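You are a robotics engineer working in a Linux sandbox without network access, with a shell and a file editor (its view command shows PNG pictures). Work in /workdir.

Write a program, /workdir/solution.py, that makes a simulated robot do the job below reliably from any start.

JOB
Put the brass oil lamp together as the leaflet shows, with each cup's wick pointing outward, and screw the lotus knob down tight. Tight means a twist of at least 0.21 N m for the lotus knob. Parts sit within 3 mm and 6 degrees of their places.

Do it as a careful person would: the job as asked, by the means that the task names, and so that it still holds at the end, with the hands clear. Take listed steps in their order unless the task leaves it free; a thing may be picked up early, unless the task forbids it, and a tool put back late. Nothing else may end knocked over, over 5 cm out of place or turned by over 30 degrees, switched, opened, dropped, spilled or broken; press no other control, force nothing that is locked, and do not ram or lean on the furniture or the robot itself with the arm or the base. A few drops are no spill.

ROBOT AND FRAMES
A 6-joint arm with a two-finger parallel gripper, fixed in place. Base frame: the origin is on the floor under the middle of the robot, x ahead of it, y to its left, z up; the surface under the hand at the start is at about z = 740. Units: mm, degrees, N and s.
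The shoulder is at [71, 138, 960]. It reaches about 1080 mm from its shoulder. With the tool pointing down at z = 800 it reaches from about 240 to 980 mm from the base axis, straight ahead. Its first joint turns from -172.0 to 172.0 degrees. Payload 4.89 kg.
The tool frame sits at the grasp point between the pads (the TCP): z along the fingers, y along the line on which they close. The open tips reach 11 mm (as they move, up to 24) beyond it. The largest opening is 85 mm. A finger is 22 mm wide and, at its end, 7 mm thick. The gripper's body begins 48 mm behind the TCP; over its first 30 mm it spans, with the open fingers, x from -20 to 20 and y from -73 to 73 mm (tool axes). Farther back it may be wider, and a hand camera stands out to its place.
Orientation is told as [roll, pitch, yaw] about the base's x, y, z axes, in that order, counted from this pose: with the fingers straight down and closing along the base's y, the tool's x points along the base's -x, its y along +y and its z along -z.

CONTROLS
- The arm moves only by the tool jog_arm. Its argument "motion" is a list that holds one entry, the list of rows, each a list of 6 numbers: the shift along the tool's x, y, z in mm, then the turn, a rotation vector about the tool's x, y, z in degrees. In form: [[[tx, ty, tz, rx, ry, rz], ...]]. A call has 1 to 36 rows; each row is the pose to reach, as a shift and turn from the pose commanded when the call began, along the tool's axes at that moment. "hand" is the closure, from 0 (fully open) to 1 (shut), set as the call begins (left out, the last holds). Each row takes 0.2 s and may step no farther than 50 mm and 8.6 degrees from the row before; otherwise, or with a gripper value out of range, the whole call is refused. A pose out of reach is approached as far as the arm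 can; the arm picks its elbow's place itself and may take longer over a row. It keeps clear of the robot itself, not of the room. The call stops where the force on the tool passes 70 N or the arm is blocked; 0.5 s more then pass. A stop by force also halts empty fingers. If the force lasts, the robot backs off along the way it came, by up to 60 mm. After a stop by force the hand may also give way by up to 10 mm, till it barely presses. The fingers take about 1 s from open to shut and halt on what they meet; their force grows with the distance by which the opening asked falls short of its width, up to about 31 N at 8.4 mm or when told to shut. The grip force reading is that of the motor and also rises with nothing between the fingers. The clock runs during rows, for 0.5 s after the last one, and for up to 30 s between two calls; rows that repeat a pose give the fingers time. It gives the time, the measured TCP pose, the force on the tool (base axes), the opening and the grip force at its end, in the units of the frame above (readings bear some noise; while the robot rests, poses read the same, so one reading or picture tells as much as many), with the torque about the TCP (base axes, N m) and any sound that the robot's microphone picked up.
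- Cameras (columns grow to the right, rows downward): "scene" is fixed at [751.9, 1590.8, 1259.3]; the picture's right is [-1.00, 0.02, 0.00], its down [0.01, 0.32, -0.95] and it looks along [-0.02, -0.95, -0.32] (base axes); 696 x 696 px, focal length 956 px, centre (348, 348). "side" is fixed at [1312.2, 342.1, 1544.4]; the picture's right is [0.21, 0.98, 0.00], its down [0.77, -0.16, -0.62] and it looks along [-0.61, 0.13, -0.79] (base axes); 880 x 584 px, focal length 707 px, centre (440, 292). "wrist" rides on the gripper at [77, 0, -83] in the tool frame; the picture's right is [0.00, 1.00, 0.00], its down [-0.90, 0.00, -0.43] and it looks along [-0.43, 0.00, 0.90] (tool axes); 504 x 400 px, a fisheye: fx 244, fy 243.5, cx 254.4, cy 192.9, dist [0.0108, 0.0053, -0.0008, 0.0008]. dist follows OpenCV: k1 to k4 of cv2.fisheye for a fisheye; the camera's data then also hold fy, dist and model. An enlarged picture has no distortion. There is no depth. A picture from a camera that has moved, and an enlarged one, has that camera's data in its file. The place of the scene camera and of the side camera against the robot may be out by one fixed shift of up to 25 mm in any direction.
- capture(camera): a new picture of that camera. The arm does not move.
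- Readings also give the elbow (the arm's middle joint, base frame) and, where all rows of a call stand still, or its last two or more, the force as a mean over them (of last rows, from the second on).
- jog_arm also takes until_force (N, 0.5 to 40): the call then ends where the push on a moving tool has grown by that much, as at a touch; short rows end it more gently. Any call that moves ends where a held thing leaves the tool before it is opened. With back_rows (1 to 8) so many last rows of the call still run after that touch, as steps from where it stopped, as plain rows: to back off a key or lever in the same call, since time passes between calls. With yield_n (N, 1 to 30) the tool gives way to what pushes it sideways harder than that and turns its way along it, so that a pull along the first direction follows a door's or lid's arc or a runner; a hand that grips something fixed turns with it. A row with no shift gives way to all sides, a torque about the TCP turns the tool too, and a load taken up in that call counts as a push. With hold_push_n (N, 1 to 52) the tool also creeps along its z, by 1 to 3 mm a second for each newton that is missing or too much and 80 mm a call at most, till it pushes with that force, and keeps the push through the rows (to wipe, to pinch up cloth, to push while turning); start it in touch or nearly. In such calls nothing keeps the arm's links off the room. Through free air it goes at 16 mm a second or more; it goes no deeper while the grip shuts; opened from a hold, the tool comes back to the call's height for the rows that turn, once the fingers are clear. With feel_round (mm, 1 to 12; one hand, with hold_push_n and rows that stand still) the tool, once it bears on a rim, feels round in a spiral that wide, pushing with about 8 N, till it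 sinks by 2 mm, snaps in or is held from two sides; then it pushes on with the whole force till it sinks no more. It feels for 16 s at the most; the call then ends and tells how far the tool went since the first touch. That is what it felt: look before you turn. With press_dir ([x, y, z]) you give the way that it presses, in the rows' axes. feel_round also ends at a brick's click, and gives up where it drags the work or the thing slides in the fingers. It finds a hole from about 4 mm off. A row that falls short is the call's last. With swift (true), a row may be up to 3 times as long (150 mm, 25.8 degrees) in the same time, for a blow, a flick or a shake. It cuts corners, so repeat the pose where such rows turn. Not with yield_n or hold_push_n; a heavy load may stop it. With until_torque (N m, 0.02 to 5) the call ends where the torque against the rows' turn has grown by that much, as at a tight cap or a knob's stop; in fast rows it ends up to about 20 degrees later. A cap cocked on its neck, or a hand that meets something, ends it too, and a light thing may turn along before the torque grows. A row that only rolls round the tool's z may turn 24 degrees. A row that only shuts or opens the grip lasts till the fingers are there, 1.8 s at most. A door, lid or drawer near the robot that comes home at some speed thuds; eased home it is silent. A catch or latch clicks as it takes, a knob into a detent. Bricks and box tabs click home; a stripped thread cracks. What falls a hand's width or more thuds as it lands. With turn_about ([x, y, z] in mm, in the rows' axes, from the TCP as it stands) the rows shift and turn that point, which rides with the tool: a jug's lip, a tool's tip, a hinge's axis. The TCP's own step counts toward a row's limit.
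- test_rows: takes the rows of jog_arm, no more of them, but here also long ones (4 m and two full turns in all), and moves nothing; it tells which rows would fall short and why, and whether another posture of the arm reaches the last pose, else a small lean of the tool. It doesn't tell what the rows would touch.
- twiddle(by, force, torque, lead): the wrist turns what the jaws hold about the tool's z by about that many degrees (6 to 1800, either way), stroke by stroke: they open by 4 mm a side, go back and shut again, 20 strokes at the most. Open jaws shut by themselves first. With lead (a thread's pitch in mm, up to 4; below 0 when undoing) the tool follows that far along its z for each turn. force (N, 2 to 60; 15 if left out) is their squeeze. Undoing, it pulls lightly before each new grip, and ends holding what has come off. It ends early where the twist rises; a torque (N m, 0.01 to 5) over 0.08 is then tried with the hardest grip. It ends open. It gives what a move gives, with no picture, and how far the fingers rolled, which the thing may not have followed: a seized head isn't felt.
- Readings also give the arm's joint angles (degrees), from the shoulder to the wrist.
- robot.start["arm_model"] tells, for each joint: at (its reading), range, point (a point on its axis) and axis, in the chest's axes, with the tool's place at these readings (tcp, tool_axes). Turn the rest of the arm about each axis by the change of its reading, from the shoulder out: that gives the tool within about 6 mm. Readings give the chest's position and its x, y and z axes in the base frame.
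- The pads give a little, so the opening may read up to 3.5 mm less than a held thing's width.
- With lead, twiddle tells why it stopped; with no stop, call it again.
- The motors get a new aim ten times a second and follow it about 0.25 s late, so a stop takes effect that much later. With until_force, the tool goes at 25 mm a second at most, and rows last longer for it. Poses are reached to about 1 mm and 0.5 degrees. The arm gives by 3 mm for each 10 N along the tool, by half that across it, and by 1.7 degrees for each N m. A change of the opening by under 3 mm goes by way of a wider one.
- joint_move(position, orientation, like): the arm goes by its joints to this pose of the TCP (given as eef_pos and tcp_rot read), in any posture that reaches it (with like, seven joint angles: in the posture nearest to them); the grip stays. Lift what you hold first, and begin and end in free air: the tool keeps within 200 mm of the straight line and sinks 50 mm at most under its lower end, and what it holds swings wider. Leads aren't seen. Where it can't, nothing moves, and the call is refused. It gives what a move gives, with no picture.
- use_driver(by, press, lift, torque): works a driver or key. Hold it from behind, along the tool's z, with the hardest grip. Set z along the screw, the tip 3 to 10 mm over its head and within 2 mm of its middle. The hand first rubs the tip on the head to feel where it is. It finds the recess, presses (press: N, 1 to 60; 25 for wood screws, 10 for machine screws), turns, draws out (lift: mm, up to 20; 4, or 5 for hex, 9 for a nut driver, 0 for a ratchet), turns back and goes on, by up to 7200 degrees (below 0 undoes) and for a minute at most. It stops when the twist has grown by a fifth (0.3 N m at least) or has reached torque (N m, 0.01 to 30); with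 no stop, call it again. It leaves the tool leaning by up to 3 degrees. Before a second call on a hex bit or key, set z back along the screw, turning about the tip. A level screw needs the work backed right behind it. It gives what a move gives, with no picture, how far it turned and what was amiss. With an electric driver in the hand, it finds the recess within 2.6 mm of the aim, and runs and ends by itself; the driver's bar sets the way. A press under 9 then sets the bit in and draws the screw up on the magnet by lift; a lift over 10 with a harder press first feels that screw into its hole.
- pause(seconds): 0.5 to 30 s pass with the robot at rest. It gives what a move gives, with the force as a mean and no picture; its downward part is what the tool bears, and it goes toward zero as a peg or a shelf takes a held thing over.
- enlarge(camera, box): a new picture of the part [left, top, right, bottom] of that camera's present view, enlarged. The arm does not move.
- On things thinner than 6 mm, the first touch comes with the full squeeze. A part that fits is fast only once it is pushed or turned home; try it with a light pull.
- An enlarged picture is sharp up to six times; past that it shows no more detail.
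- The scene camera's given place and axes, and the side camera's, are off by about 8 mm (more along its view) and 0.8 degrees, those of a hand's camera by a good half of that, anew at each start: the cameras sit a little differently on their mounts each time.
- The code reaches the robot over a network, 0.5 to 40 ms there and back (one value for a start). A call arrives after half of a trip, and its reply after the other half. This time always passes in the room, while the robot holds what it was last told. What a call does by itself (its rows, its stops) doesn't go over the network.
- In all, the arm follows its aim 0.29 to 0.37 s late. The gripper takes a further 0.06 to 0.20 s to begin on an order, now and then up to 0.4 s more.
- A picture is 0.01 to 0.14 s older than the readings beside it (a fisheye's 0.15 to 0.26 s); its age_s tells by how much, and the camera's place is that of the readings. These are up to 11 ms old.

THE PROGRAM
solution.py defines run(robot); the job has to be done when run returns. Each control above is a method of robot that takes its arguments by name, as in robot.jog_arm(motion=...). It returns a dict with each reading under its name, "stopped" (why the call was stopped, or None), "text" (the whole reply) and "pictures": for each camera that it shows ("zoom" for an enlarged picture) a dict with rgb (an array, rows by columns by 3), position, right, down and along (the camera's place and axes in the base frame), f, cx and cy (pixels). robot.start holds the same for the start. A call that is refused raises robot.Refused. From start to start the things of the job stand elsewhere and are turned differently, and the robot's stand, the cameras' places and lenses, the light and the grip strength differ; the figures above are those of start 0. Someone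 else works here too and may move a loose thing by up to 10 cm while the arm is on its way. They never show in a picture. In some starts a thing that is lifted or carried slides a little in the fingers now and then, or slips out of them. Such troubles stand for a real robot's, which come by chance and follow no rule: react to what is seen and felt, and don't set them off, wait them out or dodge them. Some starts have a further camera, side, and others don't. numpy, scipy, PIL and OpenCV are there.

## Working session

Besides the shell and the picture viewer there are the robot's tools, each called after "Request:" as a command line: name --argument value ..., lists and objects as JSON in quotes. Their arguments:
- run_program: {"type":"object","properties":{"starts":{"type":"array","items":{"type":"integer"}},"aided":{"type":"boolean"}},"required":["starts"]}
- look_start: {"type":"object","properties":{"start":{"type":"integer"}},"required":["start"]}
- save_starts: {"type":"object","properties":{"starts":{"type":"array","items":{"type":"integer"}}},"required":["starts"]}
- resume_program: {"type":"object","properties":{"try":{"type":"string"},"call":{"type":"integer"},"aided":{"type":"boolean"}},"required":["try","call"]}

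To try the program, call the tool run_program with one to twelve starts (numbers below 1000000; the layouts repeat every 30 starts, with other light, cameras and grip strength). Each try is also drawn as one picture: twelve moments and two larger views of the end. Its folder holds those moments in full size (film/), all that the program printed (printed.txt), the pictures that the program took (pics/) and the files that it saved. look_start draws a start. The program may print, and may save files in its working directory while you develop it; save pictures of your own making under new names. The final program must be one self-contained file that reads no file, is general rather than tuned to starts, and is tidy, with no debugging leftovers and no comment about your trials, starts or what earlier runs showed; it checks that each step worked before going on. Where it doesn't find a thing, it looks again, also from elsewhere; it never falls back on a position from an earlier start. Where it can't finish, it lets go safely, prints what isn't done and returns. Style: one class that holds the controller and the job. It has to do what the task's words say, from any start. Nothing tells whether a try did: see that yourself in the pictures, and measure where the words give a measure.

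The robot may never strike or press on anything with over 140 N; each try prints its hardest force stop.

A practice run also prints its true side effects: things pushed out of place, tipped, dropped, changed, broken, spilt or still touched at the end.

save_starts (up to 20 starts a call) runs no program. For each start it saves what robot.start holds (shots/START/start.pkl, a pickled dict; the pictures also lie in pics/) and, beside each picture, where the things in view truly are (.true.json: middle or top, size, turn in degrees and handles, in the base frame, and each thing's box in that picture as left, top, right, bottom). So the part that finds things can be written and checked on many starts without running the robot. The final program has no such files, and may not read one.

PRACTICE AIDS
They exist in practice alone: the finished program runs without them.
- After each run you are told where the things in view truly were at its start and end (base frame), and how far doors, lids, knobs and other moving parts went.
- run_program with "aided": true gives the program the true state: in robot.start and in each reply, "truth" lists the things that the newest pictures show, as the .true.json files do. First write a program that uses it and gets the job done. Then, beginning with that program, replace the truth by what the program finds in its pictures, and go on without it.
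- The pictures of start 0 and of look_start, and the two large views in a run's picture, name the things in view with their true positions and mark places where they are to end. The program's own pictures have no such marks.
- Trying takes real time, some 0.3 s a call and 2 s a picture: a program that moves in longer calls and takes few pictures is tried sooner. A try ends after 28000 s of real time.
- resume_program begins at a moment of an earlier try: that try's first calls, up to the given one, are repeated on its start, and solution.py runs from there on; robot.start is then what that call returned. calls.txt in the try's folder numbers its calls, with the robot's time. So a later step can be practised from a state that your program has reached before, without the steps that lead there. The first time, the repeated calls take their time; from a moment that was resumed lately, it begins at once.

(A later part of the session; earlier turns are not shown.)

```bash
cd /workdir && sed -n 520,730p job.py
```

```text
        return [each for each in self.loose if each.name]

    def parts(self):
        return [each for each in self.loose if each.name in ORDER]

    def standing(self, name=None):
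        return [part for part in self.parts() if upright(part) and name in (None, part.name)]

    def missing(self):
        return list(Counter(self.wanted()) - Counter(part.name for part in self.loose))

    def find_strangers(self, views):
        """Notes the brass that is left in the views besides the named things."""
        self.loose = self.named()
        for place in self.brass_spots(hiding(views, self.loose)):
            if apart(place, [each for each in self.loose if each.name not in (DIE, BARREL)]):
                self.loose.append(stranger_at(place))

    def note(self, part):
        self.loose = [each for each in self.loose if each.name or apart(each.place, [part])] + [part]

    def examine_changes(self, before, views):
        """Looks closely at the parts that have moved, and at the other brass things as long as a part is missing."""
        def known(each):
            return any(old.name == each.name and upright(old) and span(old.place - each.place) < (4 if old.name else 15)
                       for old in before)

        unsure = []
        for part in self.parts():
            if before and not known(part):
                self.loose = without(self.loose, part) + [stranger_at(part.place)]
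                if not self.examine(self.loose[-1]):
                    unsure.append(part)
        self.find_strangers(views)
        for each in sorted(self.loose, key=lambda each: (known(each), span(each.place - self.foot))):
            if not each.name and self.missing() and each in self.loose:
                self.examine(each)
        for part in unsure:
            if part.name in self.missing():
                self.note(part)

    def examine(self, stranger):
        """Looks closely whether a thing is one of the missing parts, standing or fallen; True if it is."""
        views = self.inspect(stranger.place, self.lamp() + self.named())
        if len(views) < 2:
            return False
        name, axes, place, match = max(((name, *fit_tumbled(views, name, stranger.place)) for name in self.missing()),
                                       key=lambda found: found[3])
        if KIT[name].mirrored and wrong_way_up(views, KIT[name].height, axes, place):
            axes, place = axes * [1, -1, -1], place + KIT[name].height * axes[:, 2]
        part = thing(name, axes, place)
        if match < .38 or abs(points_of([part])[:, 2].min() - self.foot[2] - 6) > 16:
            return False
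        if upright(part):
            part.axes = turn(bearing(axes[:, 0]) * UP)
        self.loose = without(self.loose, stranger)
        self.note(part)
        return True

    # ------------------------------------------------------------ choosing a grip

    def grip_room(self, obstacles, kind, place, tilt, lift, spread=14):
        """For each of the yaws, the room round the robot while it comes down by lift to grip a part at a place."""
        offsets, axes = grip_pose(kind, YAWS, tilt)
        room, balls = np.full(len(YAWS), 1.), hand(min(kind.width + spread, 85))
        for height in np.linspace(0, lift, 3 + int(lift / 45)):
            if (fair := room > -2).any():
                room[fair] = np.minimum(room[fair], self.room(obstacles, place + offsets[fair] + height * UP,
                                                              axes[fair], balls))
        return room

    def plan(self, parts, *gone, seat=None, tilts=TILTS, finished=False):
        """The roomiest way to take one of these standing parts and, if a seat is given, to set it there."""
        kind, best, seat_room = KIT[parts[0].name], Record(score=-np.inf), -9
        takes = [self.obstacles(part, *gone, finished=finished) for part in parts]
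        puts = self.obstacles(parts[0], *gone, seat=seat)
        turned = YAWS - YAWS[:, None]
        effort = (np.abs(wrap(YAWS + 90 - bearing(self.pose()[1][:, 1])))[:, None] + np.abs(wrap(turned))) / 30000
        for tilt in tilts:
            cost = abs(tilt) / 200
            if best.score > .9 - cost:
                break
            put = self.grip_room(puts, kind, seat.place, tilt, seat.depth + 25, 9) if seat else np.ones(len(YAWS))
            seat_room = max(seat_room, put.max())
            for part, obstacles in zip(parts, takes):
                lift = 35 if part.place[2] > self.foot[2] + 100 else kind.height - kind.floor + 45
                take, yaw = self.grip_room(obstacles, kind, part.place, tilt, lift), bearing(part.axes[:, 0])
                askew = (90 - np.abs(np.abs(wrap(YAWS - yaw)) - 90)) * (part.name == CUP)
                room = np.minimum(np.where(askew < 37, take, -9)[:, None], put)
                if seat and seat.yaw is not None:
                    room[np.abs(wrap((yaw + turned - seat.yaw) * seat.folds)) > 3 * seat.folds] = -9
                score = room - effort - cost - askew[:, None] / 400
                i, j = np.unravel_index(score.argmax(), score.shape)
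                if score[i, j] > best.score:
                    end = yaw + turned[i, j]
                    if seat and seat.yaw is not None:
                        end -= wrap((end - seat.yaw) * seat.folds) / seat.folds
                    offset, axes = grip_pose(kind, YAWS[i], tilt)
                    best = Record(score=score[i, j], room=room[i, j], part=part, offset=offset, axes=axes, lift=lift,
                                  width=kind.width, opening=min(kind.width + 14, 85), end=turn(end * UP))
        best.seat, best.seat_room = seat, seat_room
        return best

    def plan_righting(self, part, *gone):
        """The best way to pinch a fallen part and to stand it up, or to lay it where and how that can be done."""
        kind, axis, obstacles = KIT[part.name], part.axes[:, 2], self.obstacles(part, *gone)
        best = Record(score=-np.inf, room=-9, part=part)
        for (way, belly, girth, tilt, rights), side in product(holds(part), (1, -1)):
            axes = tool_axes(way + 90 - 90 * side, LEANS)
            tips = belly * axis + 7 * axes[:, :, 2]
            tips[:, 2] = np.maximum(tips[:, 2], self.foot[2] + 1.5 - part.place[2] + 11 * np.abs(axes[:, 2, 0]))
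            offsets = tips - finger_tip(girth) * axes[:, :, 2]
            across = 2 * np.abs((kind.skin @ part.axes.T - belly * axis) @ axes[0, :, 1]).max()
            opening = min((girth if part.name == CARRIER else across) + 14, 85)
            room = np.min([self.room(obstacles, part.place + offsets + height * UP, axes, hand(width))
                           for height, width in ((0, girth), *product(range(0, 61, 15), [opening]))], 0)
            righted = rights * side * (LEANS - LEANS[:, None])
            left = np.abs(tilt - righted)
            steady = (left < .8 * kind.steady) | (np.abs(left[..., None] - kind.rests).min(2) < 15)
            score = np.where(steady & (room[:, None] > .1), room[:, None].clip(None, 1) - left / 100, -np.inf) \
                - (np.abs(LEANS) + np.abs(LEANS[:, None])) / 1000 + .15 * rights
            i, j = np.unravel_index(score.argmax(), score.shape)
            if score[i, j] > best.score:
                end = turn(righted[i, j] * heading(way - 90)) @ part.axes
                best = Record(score=score[i, j], room=room[i], part=part, offset=offsets[i], axes=axes[i], lift=60,
                              width=girth, opening=opening, end=end)
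        best.seat = None
        return best

    def knob_tilts(self):
        """The least tilt with which the hand reaches the knob on the rod all through a stroke."""
        seat, ahead = self.rod_seat(KNOB), np.abs(wrap(YAWS - bearing(self.foot - SHOULDER))) < 50
        obstacles = self.obstacles(*(part for part in self.built if part.name == KNOB), seat=seat)
        return [max((0, 12, 20, 28, 36, 48), key=lambda tilt: min(
            self.grip_room(obstacles, KIT[KNOB], seat.place, tilt, 40)[ahead].min(), .8))]

    # ------------------------------------------------------------ handling parts

    def approach(self, way):
        self.travel(way.part.place + way.offset + way.lift * UP, way.axes, way.opening)
        self.level = self.pose()[0][2]

    def grip(self, way):
        """Comes down from above a part and shuts the fingers on it."""
        place = way.part.place + way.offset
        for gap in (5, 0):
            if not self.sink(place + gap * UP, way.axes, gentle=3):
                if self.pose()[0][2] > place[2] + 1:
                    raise Trouble(f'the fingers met something on the way to the {way.part.name}')
                self.rise(1.5)
        self.fingers(0)
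        if not way.width - 5 < self.state['gripper_width'] < max(way.opening - 9, way.width + 4):
            raise Trouble(f'the fingers did not close on the {way.part.name}')

    def take(self, way):
        """Looks once more where a loose part is, grips it no harder than it needs, and lifts it."""
        part, kind = way.part, KIT[way.part.name]
        self.approach(way)
        view = self.look(points_of([part]), without(self.loose + self.lamp(), part))
        axes, place, match = fit_part([view], part.name, part.axes, part.place)
        if match < .25:
            self.doubt(f'the {part.name} is not where it was')
        else:
            part.place = place
            if upright(part) and way.axes[2, 2] < -.96 and np.linalg.norm(rotvec(axes @ part.axes.T)) < 10:
                part.axes = axes
        self.grip(way)
        lever = 0 if upright(part) else abs(kind.belly - kind.skin[:, 2].mean())
        squeeze = max(4, 8.4 * (kind.force + 2 * lever) / max(self.state['grasp_force'], 20))
        self.fingers(min(way.width, self.state['gripper_width']) - squeeze)
        tcp, tool = self.pose()
        self.held = thing(part.name, tool.T @ part.axes, (part.place - tcp) @ tool)
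        self.held.place[1] = -self.held.axes[1, 2] * kind.height / 2  # the fingers centre it
        self.held.width = self.state['gripper_width']
        self.loose = without(self.loose, part)
        self.emptied.append(part.place)
        self.withdraw()

    def check_grip(self):
        """Looks how far the held part has slid down in the fingers."""
        held, shape = self.held, KIT[self.held.name].shape
        view = self.look(points_of([self.carried()]), past_hand=False)
        view.eye, view.axes, down = self.mount.at, self.mount.axes, -view.tool[2]
        lever = held.place - [0, 0, finger_tip(held.width) - 6]
        ways = np.array([[*down, 0, 0, 0], [*np.radians(np.cross([0, 1, 0], lever)), 0, 1, 0]])
        _, place, match = max((fit([view], shape, held.axes, held.place + slid * down, ways, (4, 2, 1.5))
                               for slid in (0, 4, 8)), key=lambda found: found[2])
        if match > max(.35, fit([view], shape, held.axes, held.place, ways[:0], (1.5,))[2] + .1):
            held.place = held.place + down * ((place - held.place) @ down)

    def holding(self, place, axes):
        """The tool's pose that holds the part at a place and with these axes."""
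        tool = axes @ self.held.axes.T
        return place - tool @ self.held.place, tool

    def enter(self, seat, axes):
        """Brings the held part's hole onto the tip of the rod or peg, trying round about where it bears on the rim."""
        tip, name = seat.place + seat.depth * UP, self.held.name
        for attempt, aside in enumerate(np.r_[np.zeros((2, 3)), circle(1.6, 0, 6), circle(3.2, 0, 10)]):
            if attempt:
                self.rise(12)
            if attempt % 6 == 1:
                self.check_grip()
            for gap in (9, 6, 3.5):
                self.sink(*self.holding(tip + aside + gap * UP, axes), gentle=0)
                if span(self.carried().place - tip - aside) < .9:
                    break
            self.sink(*self.holding(tip + aside - 6 * UP, axes), gentle=15)
            if self.carried().place[2] < tip[2] - (1.3 if name == KNOB else 3):
                return
        raise Trouble(f'the {name} does not slip on')
```

```bash
cd /workdir && cat vis.py; cat fin.sh mk.sh; ls
```

```text
# ---------------------------------------------------------------- the kit

def circle(radius, height, count=16):
    return radius * heading(np.arange(count) * 360 / count) + height * UP


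def lathe(profile, sides=48):
    """Convex pieces of a turned body, given as (radius, height) corners from the bottom up."""
    rings = [circle(radius, height, sides) for radius, height in profile]
    step = np.diff(np.array(profile, float), axis=0)
    hollow = step[:-1, 0] * step[1:, 1] - step[:-1, 1] * step[1:, 0] < 0
    cuts = [0, *(np.flatnonzero(hollow) + 1), len(profile) - 1]
    return [np.vstack(rings[a:b + 1]) for a, b in zip(cuts, cuts[1:])]


def thinned(points, cell):
    return points[np.unique(np.round(points / cell), axis=0, return_index=True)[1]]


def kind(shape, width=0, floor=0, girth=0, belly=0, rests=(), force=15, mirrored=False):
    """A sort of part, made of convex pieces.

    Standing, it is gripped where it has this width, with the pads down to the height floor. Fallen, it may rest at one
    of these tilts and is gripped at the height belly, where it has this girth. Tilted less than steady, it stands up.
    It is carried with this grip force. A mirrored one has the same outline either way up.
    """
    skin = []
    for piece in shape:
        n = int(np.ptp(piece, axis=0).max() / 3) + 1
        blend = np.array([(i, j, n - i - j) for i in range(n + 1) for j in range(n + 1 - i)]) / n
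        skin.append((blend @ piece[ConvexHull(piece).simplices]).reshape(-1, 3))
    skin = thinned(np.vstack(skin), 3)
    height = max(piece[:, 2].max() for piece in shape)
    steady = np.degrees(np.arctan2(span(skin[skin[:, 2] < .5]).max(), height / 2))
    return Record(shape=shape, skin=skin, height=height, width=width, floor=floor, girth=girth, belly=belly,
                  rests=rests, steady=steady, force=force, mirrored=mirrored)


def grip_pose(kind, yaw, tilt):
    """The tool's pose, counted from a standing part's base, in which the pads hold it."""
    axes, (ahead, down, _) = tool_axes(yaw, tilt), 11 * heading(abs(tilt))
    tips = (kind.floor + down) * UP + np.clip(tilt / 4.6, 1 - ahead, ahead - 1) * heading(yaw)
    return tips - finger_tip(kind.width) * axes[..., 2], axes


COLLAR, LONG_STEM, RING, CARRIER, CUP = 'bell collar', 'long stem', 'wide ring', 'five-armed carrier', 'oil cup'
SHORT_STEM, BOWL, BEAD, KNOB = 'short stem', 'top bowl', 'small bead', 'lotus knob'
DIE, BARREL = 'press die', 'press barrel'  # brass ware that shares the table but is no part of the lamp
ORDER = [COLLAR, LONG_STEM, RING, CARRIER, *[CUP] * 5, SHORT_STEM, BOWL, BEAD, KNOB]
ROD_TOP, PEG_REACH, PEG_SEAT, PEG_TOP = 230, 64.1, 4.1, 13.1
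BORE, CHAMFER = 4.5, 6  # the radius of a part's hole at its top and at its underside
ROD = np.vstack([circle(4, z, 8) for z in range(30, ROD_TOP + 1, 2)])
ARM = [np.array([(x, y, z) for x in (10, PEG_REACH) for y in (-3.9, 3.9) for z in (0, 4.6)]),
       *(piece + [PEG_REACH, 0, 0]
         for piece in lathe([(11.2, 0), (11.2, PEG_SEAT), (3.1, PEG_SEAT), (3.1, PEG_TOP)], 24))]
SPOUT = np.array([(15.3, -9.5, 26), (15.3, 9.5, 26), (31.5, 0, 26), (17.8, 0, 17.5)])
SPOUT_FLANKS = np.array([(x, y, 26) for x in (19.5, 21, 22.5) for y in (-4.3, -3.2, 3.2, 4.3)])
WICK = np.array([(x, y, 27.5) for x in (15, 18, 20, 22, 24) for y in (-1.3, 0, 1.3)])
SPOKES = np.vstack([circle(radius, 3, 5) for radius in range(25, 71, 5)])
SPOKE_GAPS = SPOKES @ turn(36 * UP)
CROWN = np.vstack([circle(radius, z, 100) for radius in (30, 55, 80, 92) for z in (122, 137, 152)])
FOOT = kind(lathe([(63.7, 0), (64, 4.7), (58.5, 6), (58.5, 10.5), (56, 13), (45, 15), (45, 18), (24.5, 25),
                   (24.5, 30)]))
STRANGER = kind(lathe([(27, 0), (27, 60)]))
KIT = {
    COLLAR: kind(lathe([(21.9, 0), (21.9, 9.4), (10.7, 18.7), (13, 21), (13, 24)]),
                 width=44, floor=.5, girth=44, belly=5, rests=(125, 180)),
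    LONG_STEM: kind(lathe([(12.8, 0), (12.8, 2.9), (8.7, 6.1), (14.8, 15.5), (14.4, 19.5), (9.3, 30), (9.3, 44.4),
                           (12.8, 47.2), (12.8, 50)]), width=26, floor=32, girth=29, belly=17, rests=(98, 180)),
    RING: kind(lathe([(11, 0), (19.6, 4.2), (19.8, 14), (10.8, 18)]),
               width=40, floor=1, girth=40, belly=9, rests=(30, 90, 180), mirrored=True),
    CARRIER: kind(lathe([(13.9, 0), (13.9, 6.6), (11.5, 8.6), (11.5, 22)])
                  + [piece @ turn(72 * k * UP).T for k in range(5) for piece in ARM],
                  width=24, floor=9, girth=24, belly=18, rests=(180,), force=40),
    CUP: kind(lathe([(10.8, 0), (10.8, 2), (7.8, 5.1), (8.8, 9.3), (17.8, 15.3), (18, 26)]) + [SPOUT],
              width=36, floor=11, girth=36, belly=21, rests=(62, 90, 180)),
    SHORT_STEM: kind(lathe([(11.9, 0), (11.9, 2.8), (8.3, 5.9), (8.3, 30.4), (11.9, 33), (11.9, 36)]),
                     width=24, floor=21, girth=24, belly=33, rests=(90, 180), mirrored=True),
    BOWL: kind(lathe([(18, 0), (31, 6), (38.8, 12), (38.6, 14), (10.2, 14), (10.2, 26)]),
               width=21, floor=15, girth=77, belly=13, rests=(20, 157, 180), force=25),
    BEAD: kind(lathe([(9, 0), (12.3, 3), (12.3, 11), (9, 14)]),
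               width=25, floor=1, girth=25, belly=7, rests=(90, 180), mirrored=True),
    KNOB: kind(lathe([(11.1, 0), (11.1, 12.4), (8.2, 12.7), (14, 19), (14.2, 30.9), (5, 45), (1.1, 53)]),
               width=28, floor=15, girth=29, belly=25, rests=(94, 120)),
    DIE: kind(lathe([(29, 0), (29, 16)])),
    BARREL: kind(lathe([(25.3, 0), (25.3, 56)])),
}

# A leaflet is an A3 board that leans back over a flat sole. Its frame lies under the middle of the top edge, x ahead.
LEAN, LEAFLET_TOP = heading(61), 265
BOARD = np.array([((LEAFLET_TOP - z) * LEAN[0] / LEAN[1], y, z) for z in range(3, 274, 5) for y in range(-220, 221, 5)])
SOLE = np.array([(x, y, 3) for x in range(-46, 147, 8) for y in range(-212, 213, 8)])
PRINT = BOARD[(np.abs(BOARD[:, 1]) < 200) & (BOARD[:, 2] > 15)][::2]
PINCHES = [Record(at=np.array([2, y, LEAFLET_TOP - 4]), axes=turn([0, -29, 0]) @ tool_axes(yaw, 0))
           for y in (0, -80, 80, -150, 150) for yaw in (-90, 90)]


def off_sole(points):
    """How far points, given in a leaflet's frame, lie outside its sole as seen from above."""
    return np.maximum(np.abs(points[..., 0] - 50) - 97, np.abs(points[..., 1]) - 210)


def glide(leaflet, axes, place):
    """The frames and places that a leaflet passes as it slides to a pose."""
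    share = np.linspace(0, 1, 30)[:, None]
    turns = turn(share * rotvec(axes @ leaflet.axes.T))
    return turns @ leaflet.axes, leaflet.place + share * (place - leaflet.place)


# ---------------------------------------------------------------- pictures

ANY_WAY = np.eye(6)  # ways in which a fit may move a thing: shifts along and turns about x, y and z
SHIFT, SHIFT_AND_TURN = ANY_WAY[:2], ANY_WAY[[0, 1, 5]]


def view_of(picture):
    """A picture with its camera; for each pixel how yellow it is, also as a tint, and how like brass (0 to 1)."""
    rgb = picture['rgb'].astype(np.float32)
    yellow = rgb[..., 1] - rgb[..., 2]
    tint = yellow / (rgb.sum(2) + 12)
    axes = Rotation.from_matrix(np.array([picture[k] for k in ('right', 'down', 'along')], float)).as_matrix()
    return Record(grey=rgb.mean(2), yellow=yellow, tint=tint, brass=np.clip((tint - .09) / .08, 0, 1),
                  eye=np.array(picture['position'], float), axes=axes, dist=picture.get('dist'),
                  f=np.array([picture['f'], picture.get('fy', picture['f'])]),
                  centre=np.array([picture['cx'], picture['cy']]))


def project(view, points):
    p = (points - view.eye) @ view.axes.T
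    if view.dist is None:
        return view.centre + view.f * p[..., :2] / np.maximum(p[..., 2:], 1)
    aside = span(p)[..., None] + 1e-9
    angle = np.arctan2(aside, p[..., 2:])
    return view.centre + view.f * p[..., :2] / aside * angle * np.polyval([*view.dist[::-1], 1], angle ** 2)


def sample(image, pixels):
    """The image's values at these places; nan outside it."""
    pixels = (pixels - .5).astype(np.float32)
    grid = pixels[:, None] if pixels.ndim == 2 else pixels
    return cv2.remap(image, grid, None, cv2.INTER_LINEAR, borderValue=np.nan).reshape(pixels.shape[:-1])


def blank_out(view, centres, radii=2.5):
    """Marks as unknown what lies behind these balls or outside a fisheye's round."""
    hidden = np.full(view.grey.shape, view.dist is not None, np.uint8)
    if view.dist is not None:
        cv2.circle(hidden, view.centre.astype(int).tolist(), int(1.06 * view.f[0]), 0, -1)
    radii = np.broadcast_to(radii, len(centres))
    ahead = (centres - view.eye) @ view.axes[2] > radii + 10
    centres, radii = centres[ahead], radii[ahead, None] + 2
    middles = project(view, centres)
    sizes = np.max([span(project(view, centres + radii * axis) - middles) for axis in view.axes[:2]], 0)
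    for middle, size in zip(middles.astype(int).tolist(), sizes):
        cv2.circle(hidden, middle, int(1.1 * size), 1, -1)
    view.brass[hidden > 0] = view.grey[hidden > 0] = np.nan


def shows(view, place):
    """Whether a small thing that stands at a place is wholly in view."""
    return not np.isnan(sample(view.brass, project(view, place + np.r_[circle(22, 0, 8), circle(18, 35, 8)]))).any()


def outline(view, shape, axes, place, count=160):
    """Points of a shape that lie on its silhouette (in its own frame), and their normals in the picture."""
    hulls = []
    for piece in shape:
        pixels = project(view, piece @ axes.T + place)
        order = cv2.convexHull(pixels.astype(np.float32), returnPoints=False)[:, 0]
        hulls.append((piece[np.r_[order, order[0]]], pixels[np.r_[order, order[0]]]))
    every = np.vstack([pixels for _, pixels in hulls])
    low, size = every.min(0), np.ptp(every, axis=0).max() + 1e-6
    covered = np.zeros((256, 256), np.uint8)
    points, spots, normals = [], [], []
    for corners, pixels in hulls:
        pixels = (pixels - low) * 240 / size + 8
        cv2.fillConvexPoly(covered, np.round(pixels * 16).astype(np.int32), 1, shift=4)
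        edge = np.diff(pixels, axis=0)
        length = span(edge) + 1e-9
        arc = np.r_[0, np.cumsum(length)]
        steps = np.arange(0, arc[-1], 770 / count)
        i = np.searchsorted(arc, steps, 'right') - 1
        share = ((steps - arc[i]) / length[i])[:, None]
        points.append(corners[i] + share * (corners[i + 1] - corners[i]))
        spots.append(pixels[i] + share * edge[i])
        normals.append(edge[i, ::-1] * [1, -1] / length[i, None])
    points, spots, normals = map(np.vstack, (points, spots, normals))
    column, row = np.round(spots + 2 * normals).astype(int).T
    free = covered[row, column] == 0
    return points[free], normals[free]


def brass_edges(view, pixels, normals, reach):
    """How far out along each normal the brass ends (pixels); nan where it doesn't within reach."""
    steps = np.arange(-reach - 4, reach + 4.1, .5)
    line = pixels[:, None] + steps[:, None] * normals[:, None]
    brass, yellow = sample(view.brass, line), np.nan_to_num(sample(view.yellow, line))
    total, unknown = np.nancumsum(brass, 1), np.cumsum(np.isnan(brass), 1)
    i = np.arange(8, len(steps) - 8)
    drop = (total[:, i - 1] - total[:, i - 7] - total[:, i + 6] + total[:, i]) / 6
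    drop *= unknown[:, i + 8] == unknown[:, i - 8]
    best, rows = np.argmax(drop - .25 * np.abs(steps[i]) / reach, 1), np.arange(len(pixels))
    near = i[best, None] + np.arange(-5, 6)
    fall = np.maximum(-np.diff(yellow[rows[:, None], near], axis=1), 0) ** 2 + 1e-9
    offset = (fall * (steps[near[:, 1:]] - .25)).sum(1) / fall.sum(1)
    return np.where(drop[rows, best] > .45, offset, np.nan)


def measure(view, rim, axes, place, reach):
    """For the outline points in view: place, direction of measure, offset of the edge (mm) and its likely error."""
    corners, normals = rim
    points = corners @ axes.T + place
    pixels = project(view, points)
    shown = ~np.isnan(sample(view.brass, pixels))
    if not shown.any():
        return np.zeros((0, 3)), np.zeros((0, 3)), np.zeros(0), np.zeros(0)
    points, pixels, normals = points[shown], pixels[shown], normals[shown]
    way = np.stack([((project(view, points + step) - pixels) * normals).sum(1) for step in np.eye(3) / 10], 1) * 10
    scale = np.linalg.norm(way, axis=1)
    offset = brass_edges(view, pixels, normals, int(np.clip(reach * np.median(scale) + 1, 2, 120)))
    return points, way / scale[:, None], offset / scale, np.hypot(.35, .45 / scale)


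def solve(matrix, values, errors, spread, stiffness, rest=0.):
    """Least squares that ignores values further off than about spread; stiffness pulls the result towards rest."""
    known = ~np.isnan(values)
    matrix, values, errors = matrix[known], values[known], errors[known]
    result = np.zeros(matrix.shape[1])
    for wider in (4, 2, 1, 1, 1):
        weighted = matrix.T / errors ** 2 / (1 + ((values - matrix @ result) / (wider * spread)) ** 2) ** 2
        result = np.linalg.solve(weighted @ matrix + np.diag(stiffness), weighted @ values + stiffness * rest)
    return result


def fit(views, shape, axes, place, free=SHIFT, reaches=(6, 3, 1.5), count=160):
    """Moves a shape in the free ways onto the brass outlines: (axes, place, the share of it that matches)."""
    rims = None
    if not views:
        return axes, place, 0.
    for reach in reaches:
        if rims is None or free[:, 3:].any():
            rims = [outline(view, shape, axes, place, count) for view in views]
        points, way, offset, error = map(np.concatenate, zip(
            *[measure(view, rim, axes, place, reach) for view, rim in zip(views, rims)]))
        if len(offset) < 25:
            return axes, place, 0.
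        matrix = np.c_[way, np.radians(np.cross(points - place, way))] @ free.T
        step = solve(matrix, offset, error, reach / 3, np.full(len(free), .2))
        axes, place = turn(step @ free[:, 3:]) @ axes, place + step @ free[:, :3]
    return axes, place, np.nan_to_num(np.exp(-((offset - matrix @ step) / error) ** 2 / 2)).mean()


def brassiness(views, points):
    """The share of the views that show brass at each point."""
    values = np.array([sample(view.brass, project(view, points)) for view in views])
    return np.nansum(values, 0) / np.maximum((~np.isnan(values)).sum(0), min(len(views), 3))


def best_turn(views, axes, place, angles, brass, other):
    """Of these turns of a part, the one that best puts one set of its points on brass and the other off it."""
    turns = (axes @ turn(angles[:, None] * UP)).swapaxes(1, 2)
    scores = brassiness(views, place + brass @ turns).mean(1) - brassiness(views, place + other @ turns).mean(1)
    good = scores >= scores.max() - .05
    good &= np.abs(wrap(angles - angles[scores.argmax()])) < 15
    return axes @ turn(bearing(heading(angles[good]).mean(0)) * UP)


def best_shift(views, points, place):
    """The place near the given one at which these points lie best on brass, and how well."""
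    x, y = np.mgrid[-21:22:3, -21:22:3]
    places = place + np.c_[x.ravel(), y.ravel(), 0 * x.ravel()]
    scores = brassiness(views, places[:, None] + thinned(points, 7)).mean(1) - (span(places - place) / 70) ** 2
    return places[scores >= scores.max() - .02].mean(0), scores.max()


def fit_part(views, name, axes, place, free=SHIFT, reaches=(6, 3, 1.5)):
    """Fits one sort of part to the views, with the way that its arms or its wick point: (axes, place, match)."""
    shape = KIT[name].shape
    if name == CARRIER and views:
        axes = best_turn(views, axes, place, np.arange(-36., 36, 2), SPOKES, SPOKE_GAPS)
        return fit(views, shape, axes, place, np.r_[free, [[0, 0, 0, *axes[:, 2]]]], reaches, 300)
    if name == CUP and views:
        axes, place, _ = fit(views, shape[:-1], axes, place, free, reaches)
        beside = WICK if axes[2, 2] > .9 else np.vstack([SPOUT_FLANKS @ turn(a * UP) for a in (-50, 50)])
        axes, reaches = best_turn(views, axes, place, np.arange(0., 360), SPOUT_FLANKS, beside), reaches[-1:]
    axes, place, match = fit(views, shape, axes, place, free, reaches)
    return axes, place, match * (1.25 if name == KNOB else 1)  # the knob's flutes stray from its round model


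def fit_tumbled(views, name, place):
    """Fits a part that may stand, lie or lean near a place in any way: (axes, place, match)."""
    kind, fits = KIT[name], []
    skin = kind.skin[span(kind.skin) < 19] if name == CUP else kind.skin
    for tilts in ((0, *kind.rests), (40, 145)):  # at rest on the table, else leaning on something
        guesses = []
        for tilt in tilts:
            for way in np.arange(0, 360, 15 if tilt % 180 else 360):
                axes = turn(tilt * heading(way))
                points = skin @ axes.T
                base = place - np.r_[points.mean(0)[:2], points[:, 2].min()]
                guesses.append((tilt % 180, axes, *best_shift(views, points, base)))
        guesses.sort(key=lambda guess: (guess[0] > 0, -guess[3]))
        for _, axes, base, _ in guesses[:32]:
            fits.append(fit_part(views, name, axes, base, ANY_WAY, (8, 6, 4, 3, 2, 1.5)))
            fits.sort(key=lambda found: -found[2])
            if len(fits) >= 8 and fits[0][2] > .6:
                return fits[0]
    return fits[0]


def wrong_way_up(views, height, axes, place):
    """Whether the views show the wider mouth of a part's hole at the end that was taken for its top."""
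    x, y = np.mgrid[-1:1.1:.25, -1:1.1:.25]
    shifts, votes = np.c_[x.ravel(), y.ravel(), 0 * x.ravel()][:, None], 0.
    for view in views:
        facing = (view.eye - place) @ axes[:, 2] / np.linalg.norm(view.eye - place)
        contrasts = []
        for radius in (BORE, CHAMFER):
            rings = [place + (shifts + circle(radius + step, height * (facing > 0), 40)) @ axes.T for step in (-.5, .5)]
            inner, outer = (np.log(sample(view.grey, project(view, ring)) + 10) for ring in rings)
            contrasts.append(np.percentile(np.nan_to_num(np.abs(outer - inner)), 30, axis=1).max())
        slant = max(abs(facing) - .25, 0) * (1 - facing ** 2)  # seen end on, the bore shows through the chamfer
        votes += np.sign(facing) * slant * (contrasts[1] - contrasts[0]) / (sum(contrasts) + .03)
    return votes > 0


def foot_scores(views, places):
    """How much a broad round brass foot seems to stand at each place."""
    inner, outer = np.r_[circle(56, 8), circle(36, 22, 8)], np.r_[circle(78, 8), circle(25, 62, 8)]
    return brassiness(views, places[:, None] + inner).mean(1) - brassiness(views, places[:, None] + outer).mean(1)


def stereo(a, b):
    """Points in space from two fisheye views that lie side by side."""
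    base = np.linalg.norm(b.eye - a.eye)
    along = (b.eye - a.eye) / base
    across = np.cross(a.axes[2], along)
    across /= np.linalg.norm(across)
    step = 1 / 260
    swing, aside = np.mgrid[-.95:.95:step, -1.45:1.1:step][..., None]
    rays = np.cos(swing) * np.cross(along, across) + np.sin(swing) * across + np.tan(aside) * along
    left, right = (sample(110 * np.sqrt(v.grey / np.nanmean(v.grey)), project(v, v.eye + rays)) for v in (a, b))
    matcher = cv2.StereoSGBM_create(0, 96, 5, P1=100, P2=900, disp12MaxDiff=1, uniquenessRatio=12,
                                    speckleWindowSize=60, speckleRange=1, mode=cv2.STEREO_SGBM_MODE_HH)
    shift = matcher.compute(*(np.nan_to_num(g).clip(0, 255).astype(np.uint8) for g in (left, right))) / 16
    row, column = np.indices(shift.shape)
    right = sample(right, np.dstack([column - shift, row]) + .5)
    left, right = (cv2.Sobel(cv2.GaussianBlur(g, (3, 3), .7), -1, 1, 0) / 8 for g in (left, right))
    both, one, other = (cv2.GaussianBlur(g, (7, 7), 1.8) for g in (left * right, left * left, right * right))
    sure = (shift > 4) & (both > .85 * np.sqrt(one * other)) & (np.abs(left) > 1)
    return a.eye + rays[sure] * base / (np.tan(aside[sure]) - np.tan(aside[sure] - step * shift[sure, None]))


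def crowded(points, radius, count):
    """The points that have so many neighbours within a radius."""
    return points[cKDTree(points).query_ball_point(points, radius, return_length=True) >= count]


def agreed(clouds, low, high):
    """The points between two heights that at least two clouds have in common, without the stray ones."""
    clouds = [thinned(cloud[(cloud[:, 2] > low) & (cloud[:, 2] < high)], 3) for cloud in clouds]
    cloud = np.vstack(clouds)
    votes = sum(cKDTree(other).query(cloud, distance_upper_bound=8)[0] < 8 for other in clouds)
    return thinned(crowded(cloud[votes >= 2], 12, 10), 5)


def find_leaflet(cloud, foot):
    """The leaflet that has most points in a cloud, or None. Of one seen in part, the end near the foot is trusted."""
    high = cloud[cloud[:, 2] > foot[2] + 45]
    if len(high) < 400:
        return None
    a, b, c = high[np.random.default_rng(0).integers(len(high), size=(3, 1500))]
    normal = np.cross(b - a, c - a)
    normal /= np.linalg.norm(normal, axis=1, keepdims=True) + 1e-9
    leaning = np.abs(np.abs(normal[:, 2]) - LEAN[0]) < .08
    planes = zip(a[leaning], normal[leaning])
    middle, normal = max(planes, key=lambda plane: (np.abs((high - plane[0]) @ plane[1]) < 4).sum(), default=(a[0], UP))
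    for _ in range(10):
        edge = heading(bearing(normal) + 90)
        on = high[(np.abs((high - middle) @ normal) < 5) & (np.abs((high - middle) @ edge) < 230)]
        on = on[np.argsort(on @ edge)]
        on = max(np.split(on, np.flatnonzero(np.diff(on @ edge) > 25) + 1), key=len)
        if len(on) < 80:
            return None
        middle = on.mean(0)
        normal = np.linalg.svd(on - middle, full_matrices=False)[2][2]
    if len(on) < 400 or np.ptp(on[:, 2]) < 70 or abs(abs(normal[2]) - LEAN[0]) > .08:
        return None
    axes = turn(bearing(normal * normal[2]) * UP)
    x, _, z = (middle - foot) @ axes
    near, far = sorted(np.percentile((on - foot) @ axes[:, 1], [.3, 99.7]), key=abs)
    y = near + np.sign(far - near) * max(abs(far - near) / 2, 208)
    place = foot + axes @ [x - (LEAFLET_TOP - z) * LEAN[0] / LEAN[1], y, 0]
    return Record(name='leaflet', axes=axes, place=place, skin=np.r_[BOARD, SOLE])
cat geo.py vis.py job.py fin_run.py > solution.py; python3 -c "import solution"; python3 unused.py; awk 'length>120{print "long: "FNR}' solution.py; md5sum solution.py
cat geo.py vis.py job.py dev.py dev_run.py > solution.py; python3 -c "import solution"
base.py
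cal.py
calls.py
changes.py
ctl.py
det.py
dev.py
dev_drop.py
dev_fault.py
dev_fb.py
dev_flip.py
dev_run.py
dev_survey.py
dev_tip.py
dev_x.py
devsol.py
ed.py
exp.py
exp_views.py
feas.py
feas2.py
feas3.py
feas4.py
fin.sh
fin_run.py
fkchk.py
geo.py
h1.txt
h2.txt
harness.py
held_data.py
job.py
kin.py
leaf.py
leaflets.pkl
mc.py
mk.sh
mont.py
mounts.pkl
moved.py
off.py
old
ov.py
pics
pm.py
prof.py
prof2.py
rect.py
replay.py
rp.py
runs
sdev.py
shots
slides.py
sol25.py
solution.py
st.py
st2.py
start0
stereo_fn.py
stock_off.py
summ.py
summ2.py
t1.py
t10.py
t11.py
t12.py
t13.py
t14.py
t15.py
t16.py
t17.py
t18.py
t19.py
t2.py
t20.py
t21.py
t21b.py
t22.py
t23.py
t24.py
t25.py
t26.py
t27.py
t28.py
t29.py
t3.py
t30.py
t31.py
t32.py
t33.py
t34.py
t35.py
t36.py
t37.py
t38.py
t39.py
t4.py
t40.py
t41.py
t42.py
t43.py
t44.py
t45.py
t46.py
t47.py
t48.py
t49.py
t5.py
t50.py
t51.py
t52.py
t53.py
t54.py
t55.py
t56.py
t57.py
t58.py
t59.py
t6.py
t60.py
t61.py
t62.py
t7.py
t70.py
t71.py
t72.py
t73.py
t74.py
t75.py
t76.py
t77.py
t78.py
t79.py
t8.py
t9.py
tile.py
unused.py
v
vis.py
when.py
```

```bash
cd /workdir && ls runs/051_start140; head -5 runs/051_start140/calls.txt; grep -n -i -E "pause|stop|left" runs/051_start140/calls.txt | cut -c1-200 | tail -30; echo; grep -n -i -E "pause|stop|left" runs/051_start142/calls.txt | cut -c1-200 | head -20
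```

```text
calls.txt
film
film.png
pics
printed.txt
solution.py
1 0.8 s jog_arm
2 0.9 s capture
3 6.4 s jog_arm
4 9.6 s jog_arm
5 9.6 s capture
282:282 489.8 s pause
368:368 648.9 s pause
445:445 794.8 s pause
520:520 946.4 s pause
595:595 1102.9 s pause
664:664 1265.2 s pause
738:738 1421.5 s pause

163:163 267.3 s pause
370:370 635.1 s pause
```

```bash
cd /workdir && cat replay.py | head -80; echo ------; cat rp.py | head -60; echo -----; cat stock_off.py | head -70; echo ----; cat tile.py; echo ----; cat dev.py | head -120; cat dev_run.py
```

```text
import pickle,sys,numpy as np
exec(open('geo.py').read()+open('vis.py').read()+open('job.py').read())
class Replay:
    Refused=Exception
    def __init__(s,d): s.start=d['start']; s.log=d['log']; s.i=0
    def __getattr__(s,n):
        def call(**k):
            m,_,r=s.log[s.i]; s.i+=1
            assert m==n,(s.i,m,n)
            return r
        return call
def origin(t):
    c=np.array(t['centre']); c[2]=t['foot_top_z'][0]
    if t['name']==CARRIER: c-=6*heading(t['yaw']-90)
    if t['name']==CUP: c-=6.5*heading(t['yaw'])
    return c
if __name__=='__main__':
  for run in sys.argv[1:]:
    d=pickle.load(open(run+'/tape.pkl','rb')); s=LampBuilder(Replay(d))
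    try: s.survey()
    except AssertionError as e: print(run,'assert',e); continue
    print(run)
    for p in s.loose:
        t=min(d['truth'],key=lambda t:span(origin(t)-p.place))
        e=span(origin(t)-p.place); sc=sorted(((round(f[2],2),n) for n,f in p.fits.items()),reverse=True)[:2]
        dy=wrap(bearing(p.axes[:,0])-t['yaw']) if p.name==CUP else (bearing(p.axes[:,0])-t['yaw']+90+36)%72-36 if p.name==CARRIER else 0
        if (p.name and (p.name!=t['name'] or e>2 or abs(dy)>6)) or (not p.name and t['name'] in KIT and e<20) or (p.name and (sc[0][1]!=p.name or sc[1][0]>.85*sc[0][0])):
            print('  ','BAD' if p.name!=t['name'] else 'ok ',p.name,'|',t['name'],round(e,1),round(float(dy)),sc)
    print('   unnamed',[(min(d['truth'],key=lambda t:span(origin(t)-p.place))['name'],round(max(f[2] for f in p.fits.values()),2)) for p in s.loose if not p.name], 'min named',round(min(p.fits[p.name][2] for p in s.loose if p.name),2))
    pickle.dump({k:v for k,v in s.__dict__.items() if k!='robot'},open(run+'/map.pkl','wb'))
------
"""offline replay of a tape from a snap: at(run,n) -> Dev whose robot replays calls n.."""
import pickle,sys,numpy as np,importlib
def load(run):
    T=pickle.load(open(f'/workdir/runs/{run}/tape.pkl','rb'))
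    if T['log'] is None:
        T['log']=[]; f=open(f'/workdir/runs/{run}/calls.pkl','rb')
        while f.peek(1): T['log'].append(pickle.load(f))
    return T
class End(Exception): pass
class Fake:
    class Refused(Exception): pass
    def __init__(s,T,n): s.T=T; s.i=n; s.start=T['start']
    def __getattr__(s,name):
        def call(**k):
            if s.i>=len(s.T['log']): raise End()
            nm,kk,r=s.T['log'][s.i]
            if nm!=name: raise End(f'diverged at {s.i}: {name} vs {nm}')
            s.i+=1; return r
        return call
def at(S,T,n):
    s=S.Dev.__new__(S.Dev)
    class U(pickle.Unpickler):
        def persistent_load(self,i): return S.Record
        def find_class(self,m,c):
            try: return super().find_class(m,c)
            except Exception: return getattr(S,c)
    import io
    s.__dict__.update(U(io.BytesIO(T['snaps'][n])).load()); s.robot=S.Tape(Fake(T,n)); s.base=n; S.CUR[:]=[s]; S.log('replay')
    for _,_,r in T['log'][:n]: s.robot.see(r)
    return s
-----
"""collect (state, above views, zoom views, truth) of each take_stock in tapes -> stocks.pkl"""
from ov import *
import glob,re
out=[]
for run in sys.argv[1:]:
    d=pickle.load(open(run+'/tape.pkl','rb'))
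    lines=open(run+'/log.txt').read().split('\n')
    ends=[int(re.match(r'\[(\d+)',l).group(1)) for l in lines if '] stock' in l]
    for n in ends:
        s=LampBuilder.__new__(LampBuilder); s.__dict__.update(pickle.loads(d['snaps'][n]))
        caps=[i for i in range(n) if d['log'][i][0]=='capture'][-6:]
        zs=[i for i in range(caps[-1],n) if d['log'][i][0]=='enlarge']
        def vw(i,hide):
            v=view_at(d,s,i); o=thinned(points_of(hide),6); b=s.body()
            blank_out(v,np.r_[v.tcp+b[:,:3]@v.tool.T,o],np.r_[b[:,3],np.full(len(o),2.5)]); v.pic=None; return v
        above=[vw(i,s.lamp()) for i in caps]; zooms=[vw(i,s.lamp()) for i in zs]
        tr={}
        for i in range(caps[0]-1,n):
            for t in d['log'][i][2].get('truth') or []: tr[t['name'],tuple(np.round(np.array(t['centre'])/8))]=t
        out.append((run,n,dict(s.__dict__),above,zooms,list(tr.values())))
        print(run,n,len(zooms),len(tr))
pickle.dump(out,open('stocks.pkl','wb'))
----
import sys,cv2,numpy as np
out=sys.argv[1]; n=int(sys.argv[2]); sc=float(sys.argv[3])
ims=[cv2.imread(f) for f in sys.argv[4:]]
ims=[cv2.resize(i,None,fx=sc,fy=sc,interpolation=cv2.INTER_AREA if sc<1 else cv2.INTER_CUBIC) for i in ims]
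H=max(i.shape[0] for i in ims); W=max(i.shape[1] for i in ims)
ims=[np.pad(i,((0,H-i.shape[0]),(0,W-i.shape[1]),(0,0))) for i in ims]
for i,f in zip(ims,sys.argv[4:]): cv2.putText(i,f.split('/')[-1][:-4],(4,14),0,0.45,(0,255,255),1)
while len(ims)%n: ims.append(ims[0]*0)
cv2.imwrite(out,np.vstack([np.hstack(ims[i:i+n]) for i in range(0,len(ims),n)]))
----
import pickle,time,os,traceback
class Tape:
    """records every reply so that the run can be replayed offline"""
    def __init__(s,robot): s.r=robot; s.start=robot.start; s.Refused=robot.Refused; s.log=[]; s.truth={}; s.see(robot.start); s.out=None
    def see(s,r):
        for t in r.get('truth') or []:
            old=[k for k in s.truth if k[0]==t['name'] and (t['name'] not in('oil cup','leaflet') or span(np.array(k[1])-t['centre'])<30)]
            for k in old: del s.truth[k]
            s.truth[t['name'],tuple(t['centre'])]=t
    def __getattr__(s,n):
        def call(**k):
            r=getattr(s.r,n)(**k); s.see(r); s.log.append((n,k,r) if not s.out else None); s.out and pickle.dump((n,k,r),s.out); return r
        return call
def R(x,n=1): return np.round(np.asarray(x,float),n).tolist()
def org(t): return np.array(t['centre'])-6*(t['name']==CARRIER)*heading(t['yaw']-90)-6.5*(t['name']==CUP)*heading(t['yaw'])
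LINES=[]; SNAPS={}; CUR=[]
def log(*o):
    s=CUR[0]
    if s.robot.out and len(LINES)%10==0: open('log.txt','w').write('\n'.join(LINES)+'\n')
    LINES.append(' '.join(map(str,(f'[{s.n()} {s.state["clock"]:.0f}s]',*o))))
_fit,_fit_part,_fit_tumbled=fit,fit_part,fit_tumbled
import sys
def caller(): return sys._getframe(2).f_code.co_name
def fit(views,shape,axes,place,*a,**k):
    f=_fit(views,shape,axes,place,*a,**k); c=caller()
    if c in('track_foot','fit_lamp','tighten','check_grip','check_pegs'):
        t=f'{c[-4:]}{R(f[1]-place)}' + (f'r{R(rotvec(f[0]@axes.T)[2])}' if c=='fit_lamp' else '')+f'm{f[2]:.2f}'
        if c=='check_pegs': t=f'c{f[2]:.2f}/{brassiness(views,f[1]+circle(15,24)).mean():.2f}'
        LINES[-1]+=' '+t.replace(', ',',')
    return f
def fit_part(views,name,axes,place,*a,**k):
    f=_fit_part(views,name,axes,place,*a,**k); c=caller(); s=CUR[0]
    if c=='take': log('seen',R(f[1]-place,2),R(f[2],2),'dyaw',R(rotvec(f[0]@axes.T)[2]))
    if c=='set_wicks':
        t=s.near(CUP,f[1]); LINES[-1]+=f" w{wrap(bearing(f[0][:,0])-bearing(f[1]-s.foot)):.1f}"+(f"(t{wrap(t['yaw']-bearing(f[1]-s.foot)):.1f})" if t else '')
    return f
def fit_tumbled(views,name,place):
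    f=_fit_tumbled(views,name,place); t=CUR[0].near(name,f[1])
    log('tumbled',name,len(views),R(f[1]),'tilt',R(np.degrees(np.arccos(min(f[0][2,2],1))),0),'m',R(f[2],2),t and (t['centre'],t['tilt'])); return f
import io
class Pk(pickle.Pickler):
    def persistent_id(s,o): return 'R' if o is Record else None
class Un(pickle.Unpickler):
    def persistent_load(s,i): return Record
class Dev(LampBuilder):
    base=0
    def __init__(s,r): super().__init__(r); CUR[:]=[s]; log('start')
    def n(s): return s.base+len(s.robot.log)
    def snap(s): f=io.BytesIO(); Pk(f).dump({k:v for k,v in s.__dict__.items() if k not in('robot','base')}); SNAPS[s.n()]=f.getvalue()
    def near(s,name,p):
        ts=[t for t in s.robot.truth.values() if t['name']==name]
        return min(ts,key=lambda t:np.linalg.norm(org(t)-p)) if ts else None
    def survey(s): s.tr(super().survey)
    def assemble(s): s.tr(super().assemble)
    def tr(s,f,*a):
        try: f(*a)
        except Trouble: raise
        except Exception: log('EXC',traceback.format_exc()); print('EXC',traceback.format_exc()[-400:]); raise
    def back_off(s): log('TROUBLE',list(s.troubles.items())[-3:],s.state['stopped']); s.snap(); super().back_off()
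    def take_stock(s,wider):
        s.snap(); log('stock begins'); s.tr(super().take_stock,wider); s.snap(); T=list(s.robot.truth.values()); o=[]
        for p in s.loose if T else ():
            t=min(T,key=lambda t:span(org(t)-p.place))
            if upright(p) and p.name not in(DIE,BARREL) and (p.name or t['name'] in KIT and t['tilt']<5) and (p.name!=t['name'] or span(org(t)-p.place)>2.5 or p.name==CUP and abs(wrap(bearing(p.axes[:,0])-t['yaw']))>5): o+=['WRONG',p.name,R(p.place),R(bearing(p.axes[:,0])),t['name'],t['centre'],t['yaw'],t['tilt']]
        log('stock',len(s.loose),[(e.name,R(e.place[:2],0)) for e in without(s.loose,*s.parts())],'missing',s.missing(),*o)
        if o: print(*o)
    def take(s,way):
        s.snap(); log('take',way.part.name,R(way.part.place,0),'room',R(way.room,2),'tilt',R(-np.degrees(np.arcsin(way.axes[2,0]))*1,0),'yaw',R(bearing(way.axes[:,1])-90,0),'' if upright(way.part) else f'FALLEN {way.part.axes[2,2]:.2f}>{way.end[2,2]:.2f}')
        super().take(way); LINES[-1]+=f" held {s.state['gripper_width']} {s.state['grasp_force']}"
    def grip(s,way):
        try: super().grip(way)
        finally: LINES[-1]+=f" grip {s.state['gripper_width']} {s.state['wrist_force']}"
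    def sink(s,place,axes,force=4,gentle=9):
        ok=super().sink(place,axes,force,gentle); c=caller2()
        if c in('enter','put') and (gentle or not ok or c=='put'): log(c,'miss',R(s.pose()[0]-place),s.state['wrist_force'],'' if ok else 'STOP')
        return ok
    def put(s,seat,axes):
        log('put',s.held.name,R(seat.place,0),seat.depth); super().put(seat,axes)
    def check_rod(s):
        log('rod'); n=len(s.built); super().check_rod()
        if len(s.built)>n:
            b=s.built[-1]; t=s.near(b.name,b.place); LINES[-1]+=f" ON {b.name} {t and (t['tilt'],t['foot_top_z'][0])}"
        s.snap()
    def slide(s,l,pinch,axes,place):
        s.snap(); log('SLIDE',R((place-l.place)@l.axes,0),R(rotvec(axes@l.axes.T)[2],0),'pinch',pinch.at[1])
        try: super().slide(l,pinch,axes,place)
        finally:
            s.look(); t=s.near('leaflet',l.place+52*l.axes[:,0]+133*UP); log('slid',R(l.place+52*l.axes[:,0],0),R(bearing(l.axes[:,1]),0),t and (t['centre'],t['yaw'],t['tilt']))
    def check_pegs(s):
        log('pegs'); super().check_pegs(); s.snap()
    def screw(s,angle,torque):
        r=super().screw(angle,torque); log('screw',angle,r,s.state['eef_pos'][2],s.state.get('fingers rolled'),s.state['stopped']); return r
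    def orbit(s,pose,centre,a,b,lift=0,**k):
        r=super().orbit(pose,centre,a,b,lift,**k)
        if k or a==0: log('orbit',R(a),R(b),r,R(wrap(bearing(s.pose()[1][:,1])-bearing(pose[1][:,1]))),s.state['wrist_force'],s.state['wrist_torque'])
        return r
def caller2(): return sys._getframe(2).f_code.co_name
def finish(s,robot):
    s.robot.out.close()
    open('log.txt','w').write('\n'.join(LINES)+'\n'); print('built',len(s.built),'tight',s.tight,'calls',s.n())
    pickle.dump(dict(start=robot.start,log=None,truth=list(s.robot.truth.values()),snaps=SNAPS),open('tape.pkl','wb'))
def resumed(robot,run,n):
    s=Dev.__new__(Dev); s.__dict__.update(Un(io.BytesIO(pickle.load(open(f'/workdir/runs/{run}/tape.pkl','rb'))['snaps'][n])).load())
    s.robot=Tape(robot); s.base=n; CUR[:]=[s]
    if 'eef_pos' in robot.start: s.state=robot.start
    log('resumed'); return s
def run(robot):
    s=Dev(Tape(robot)); s.robot.out=open('calls.pkl','wb')
    try: s.build()
    except Exception: print(traceback.format_exc()[-700:])
    finally: finish(s,robot)
```

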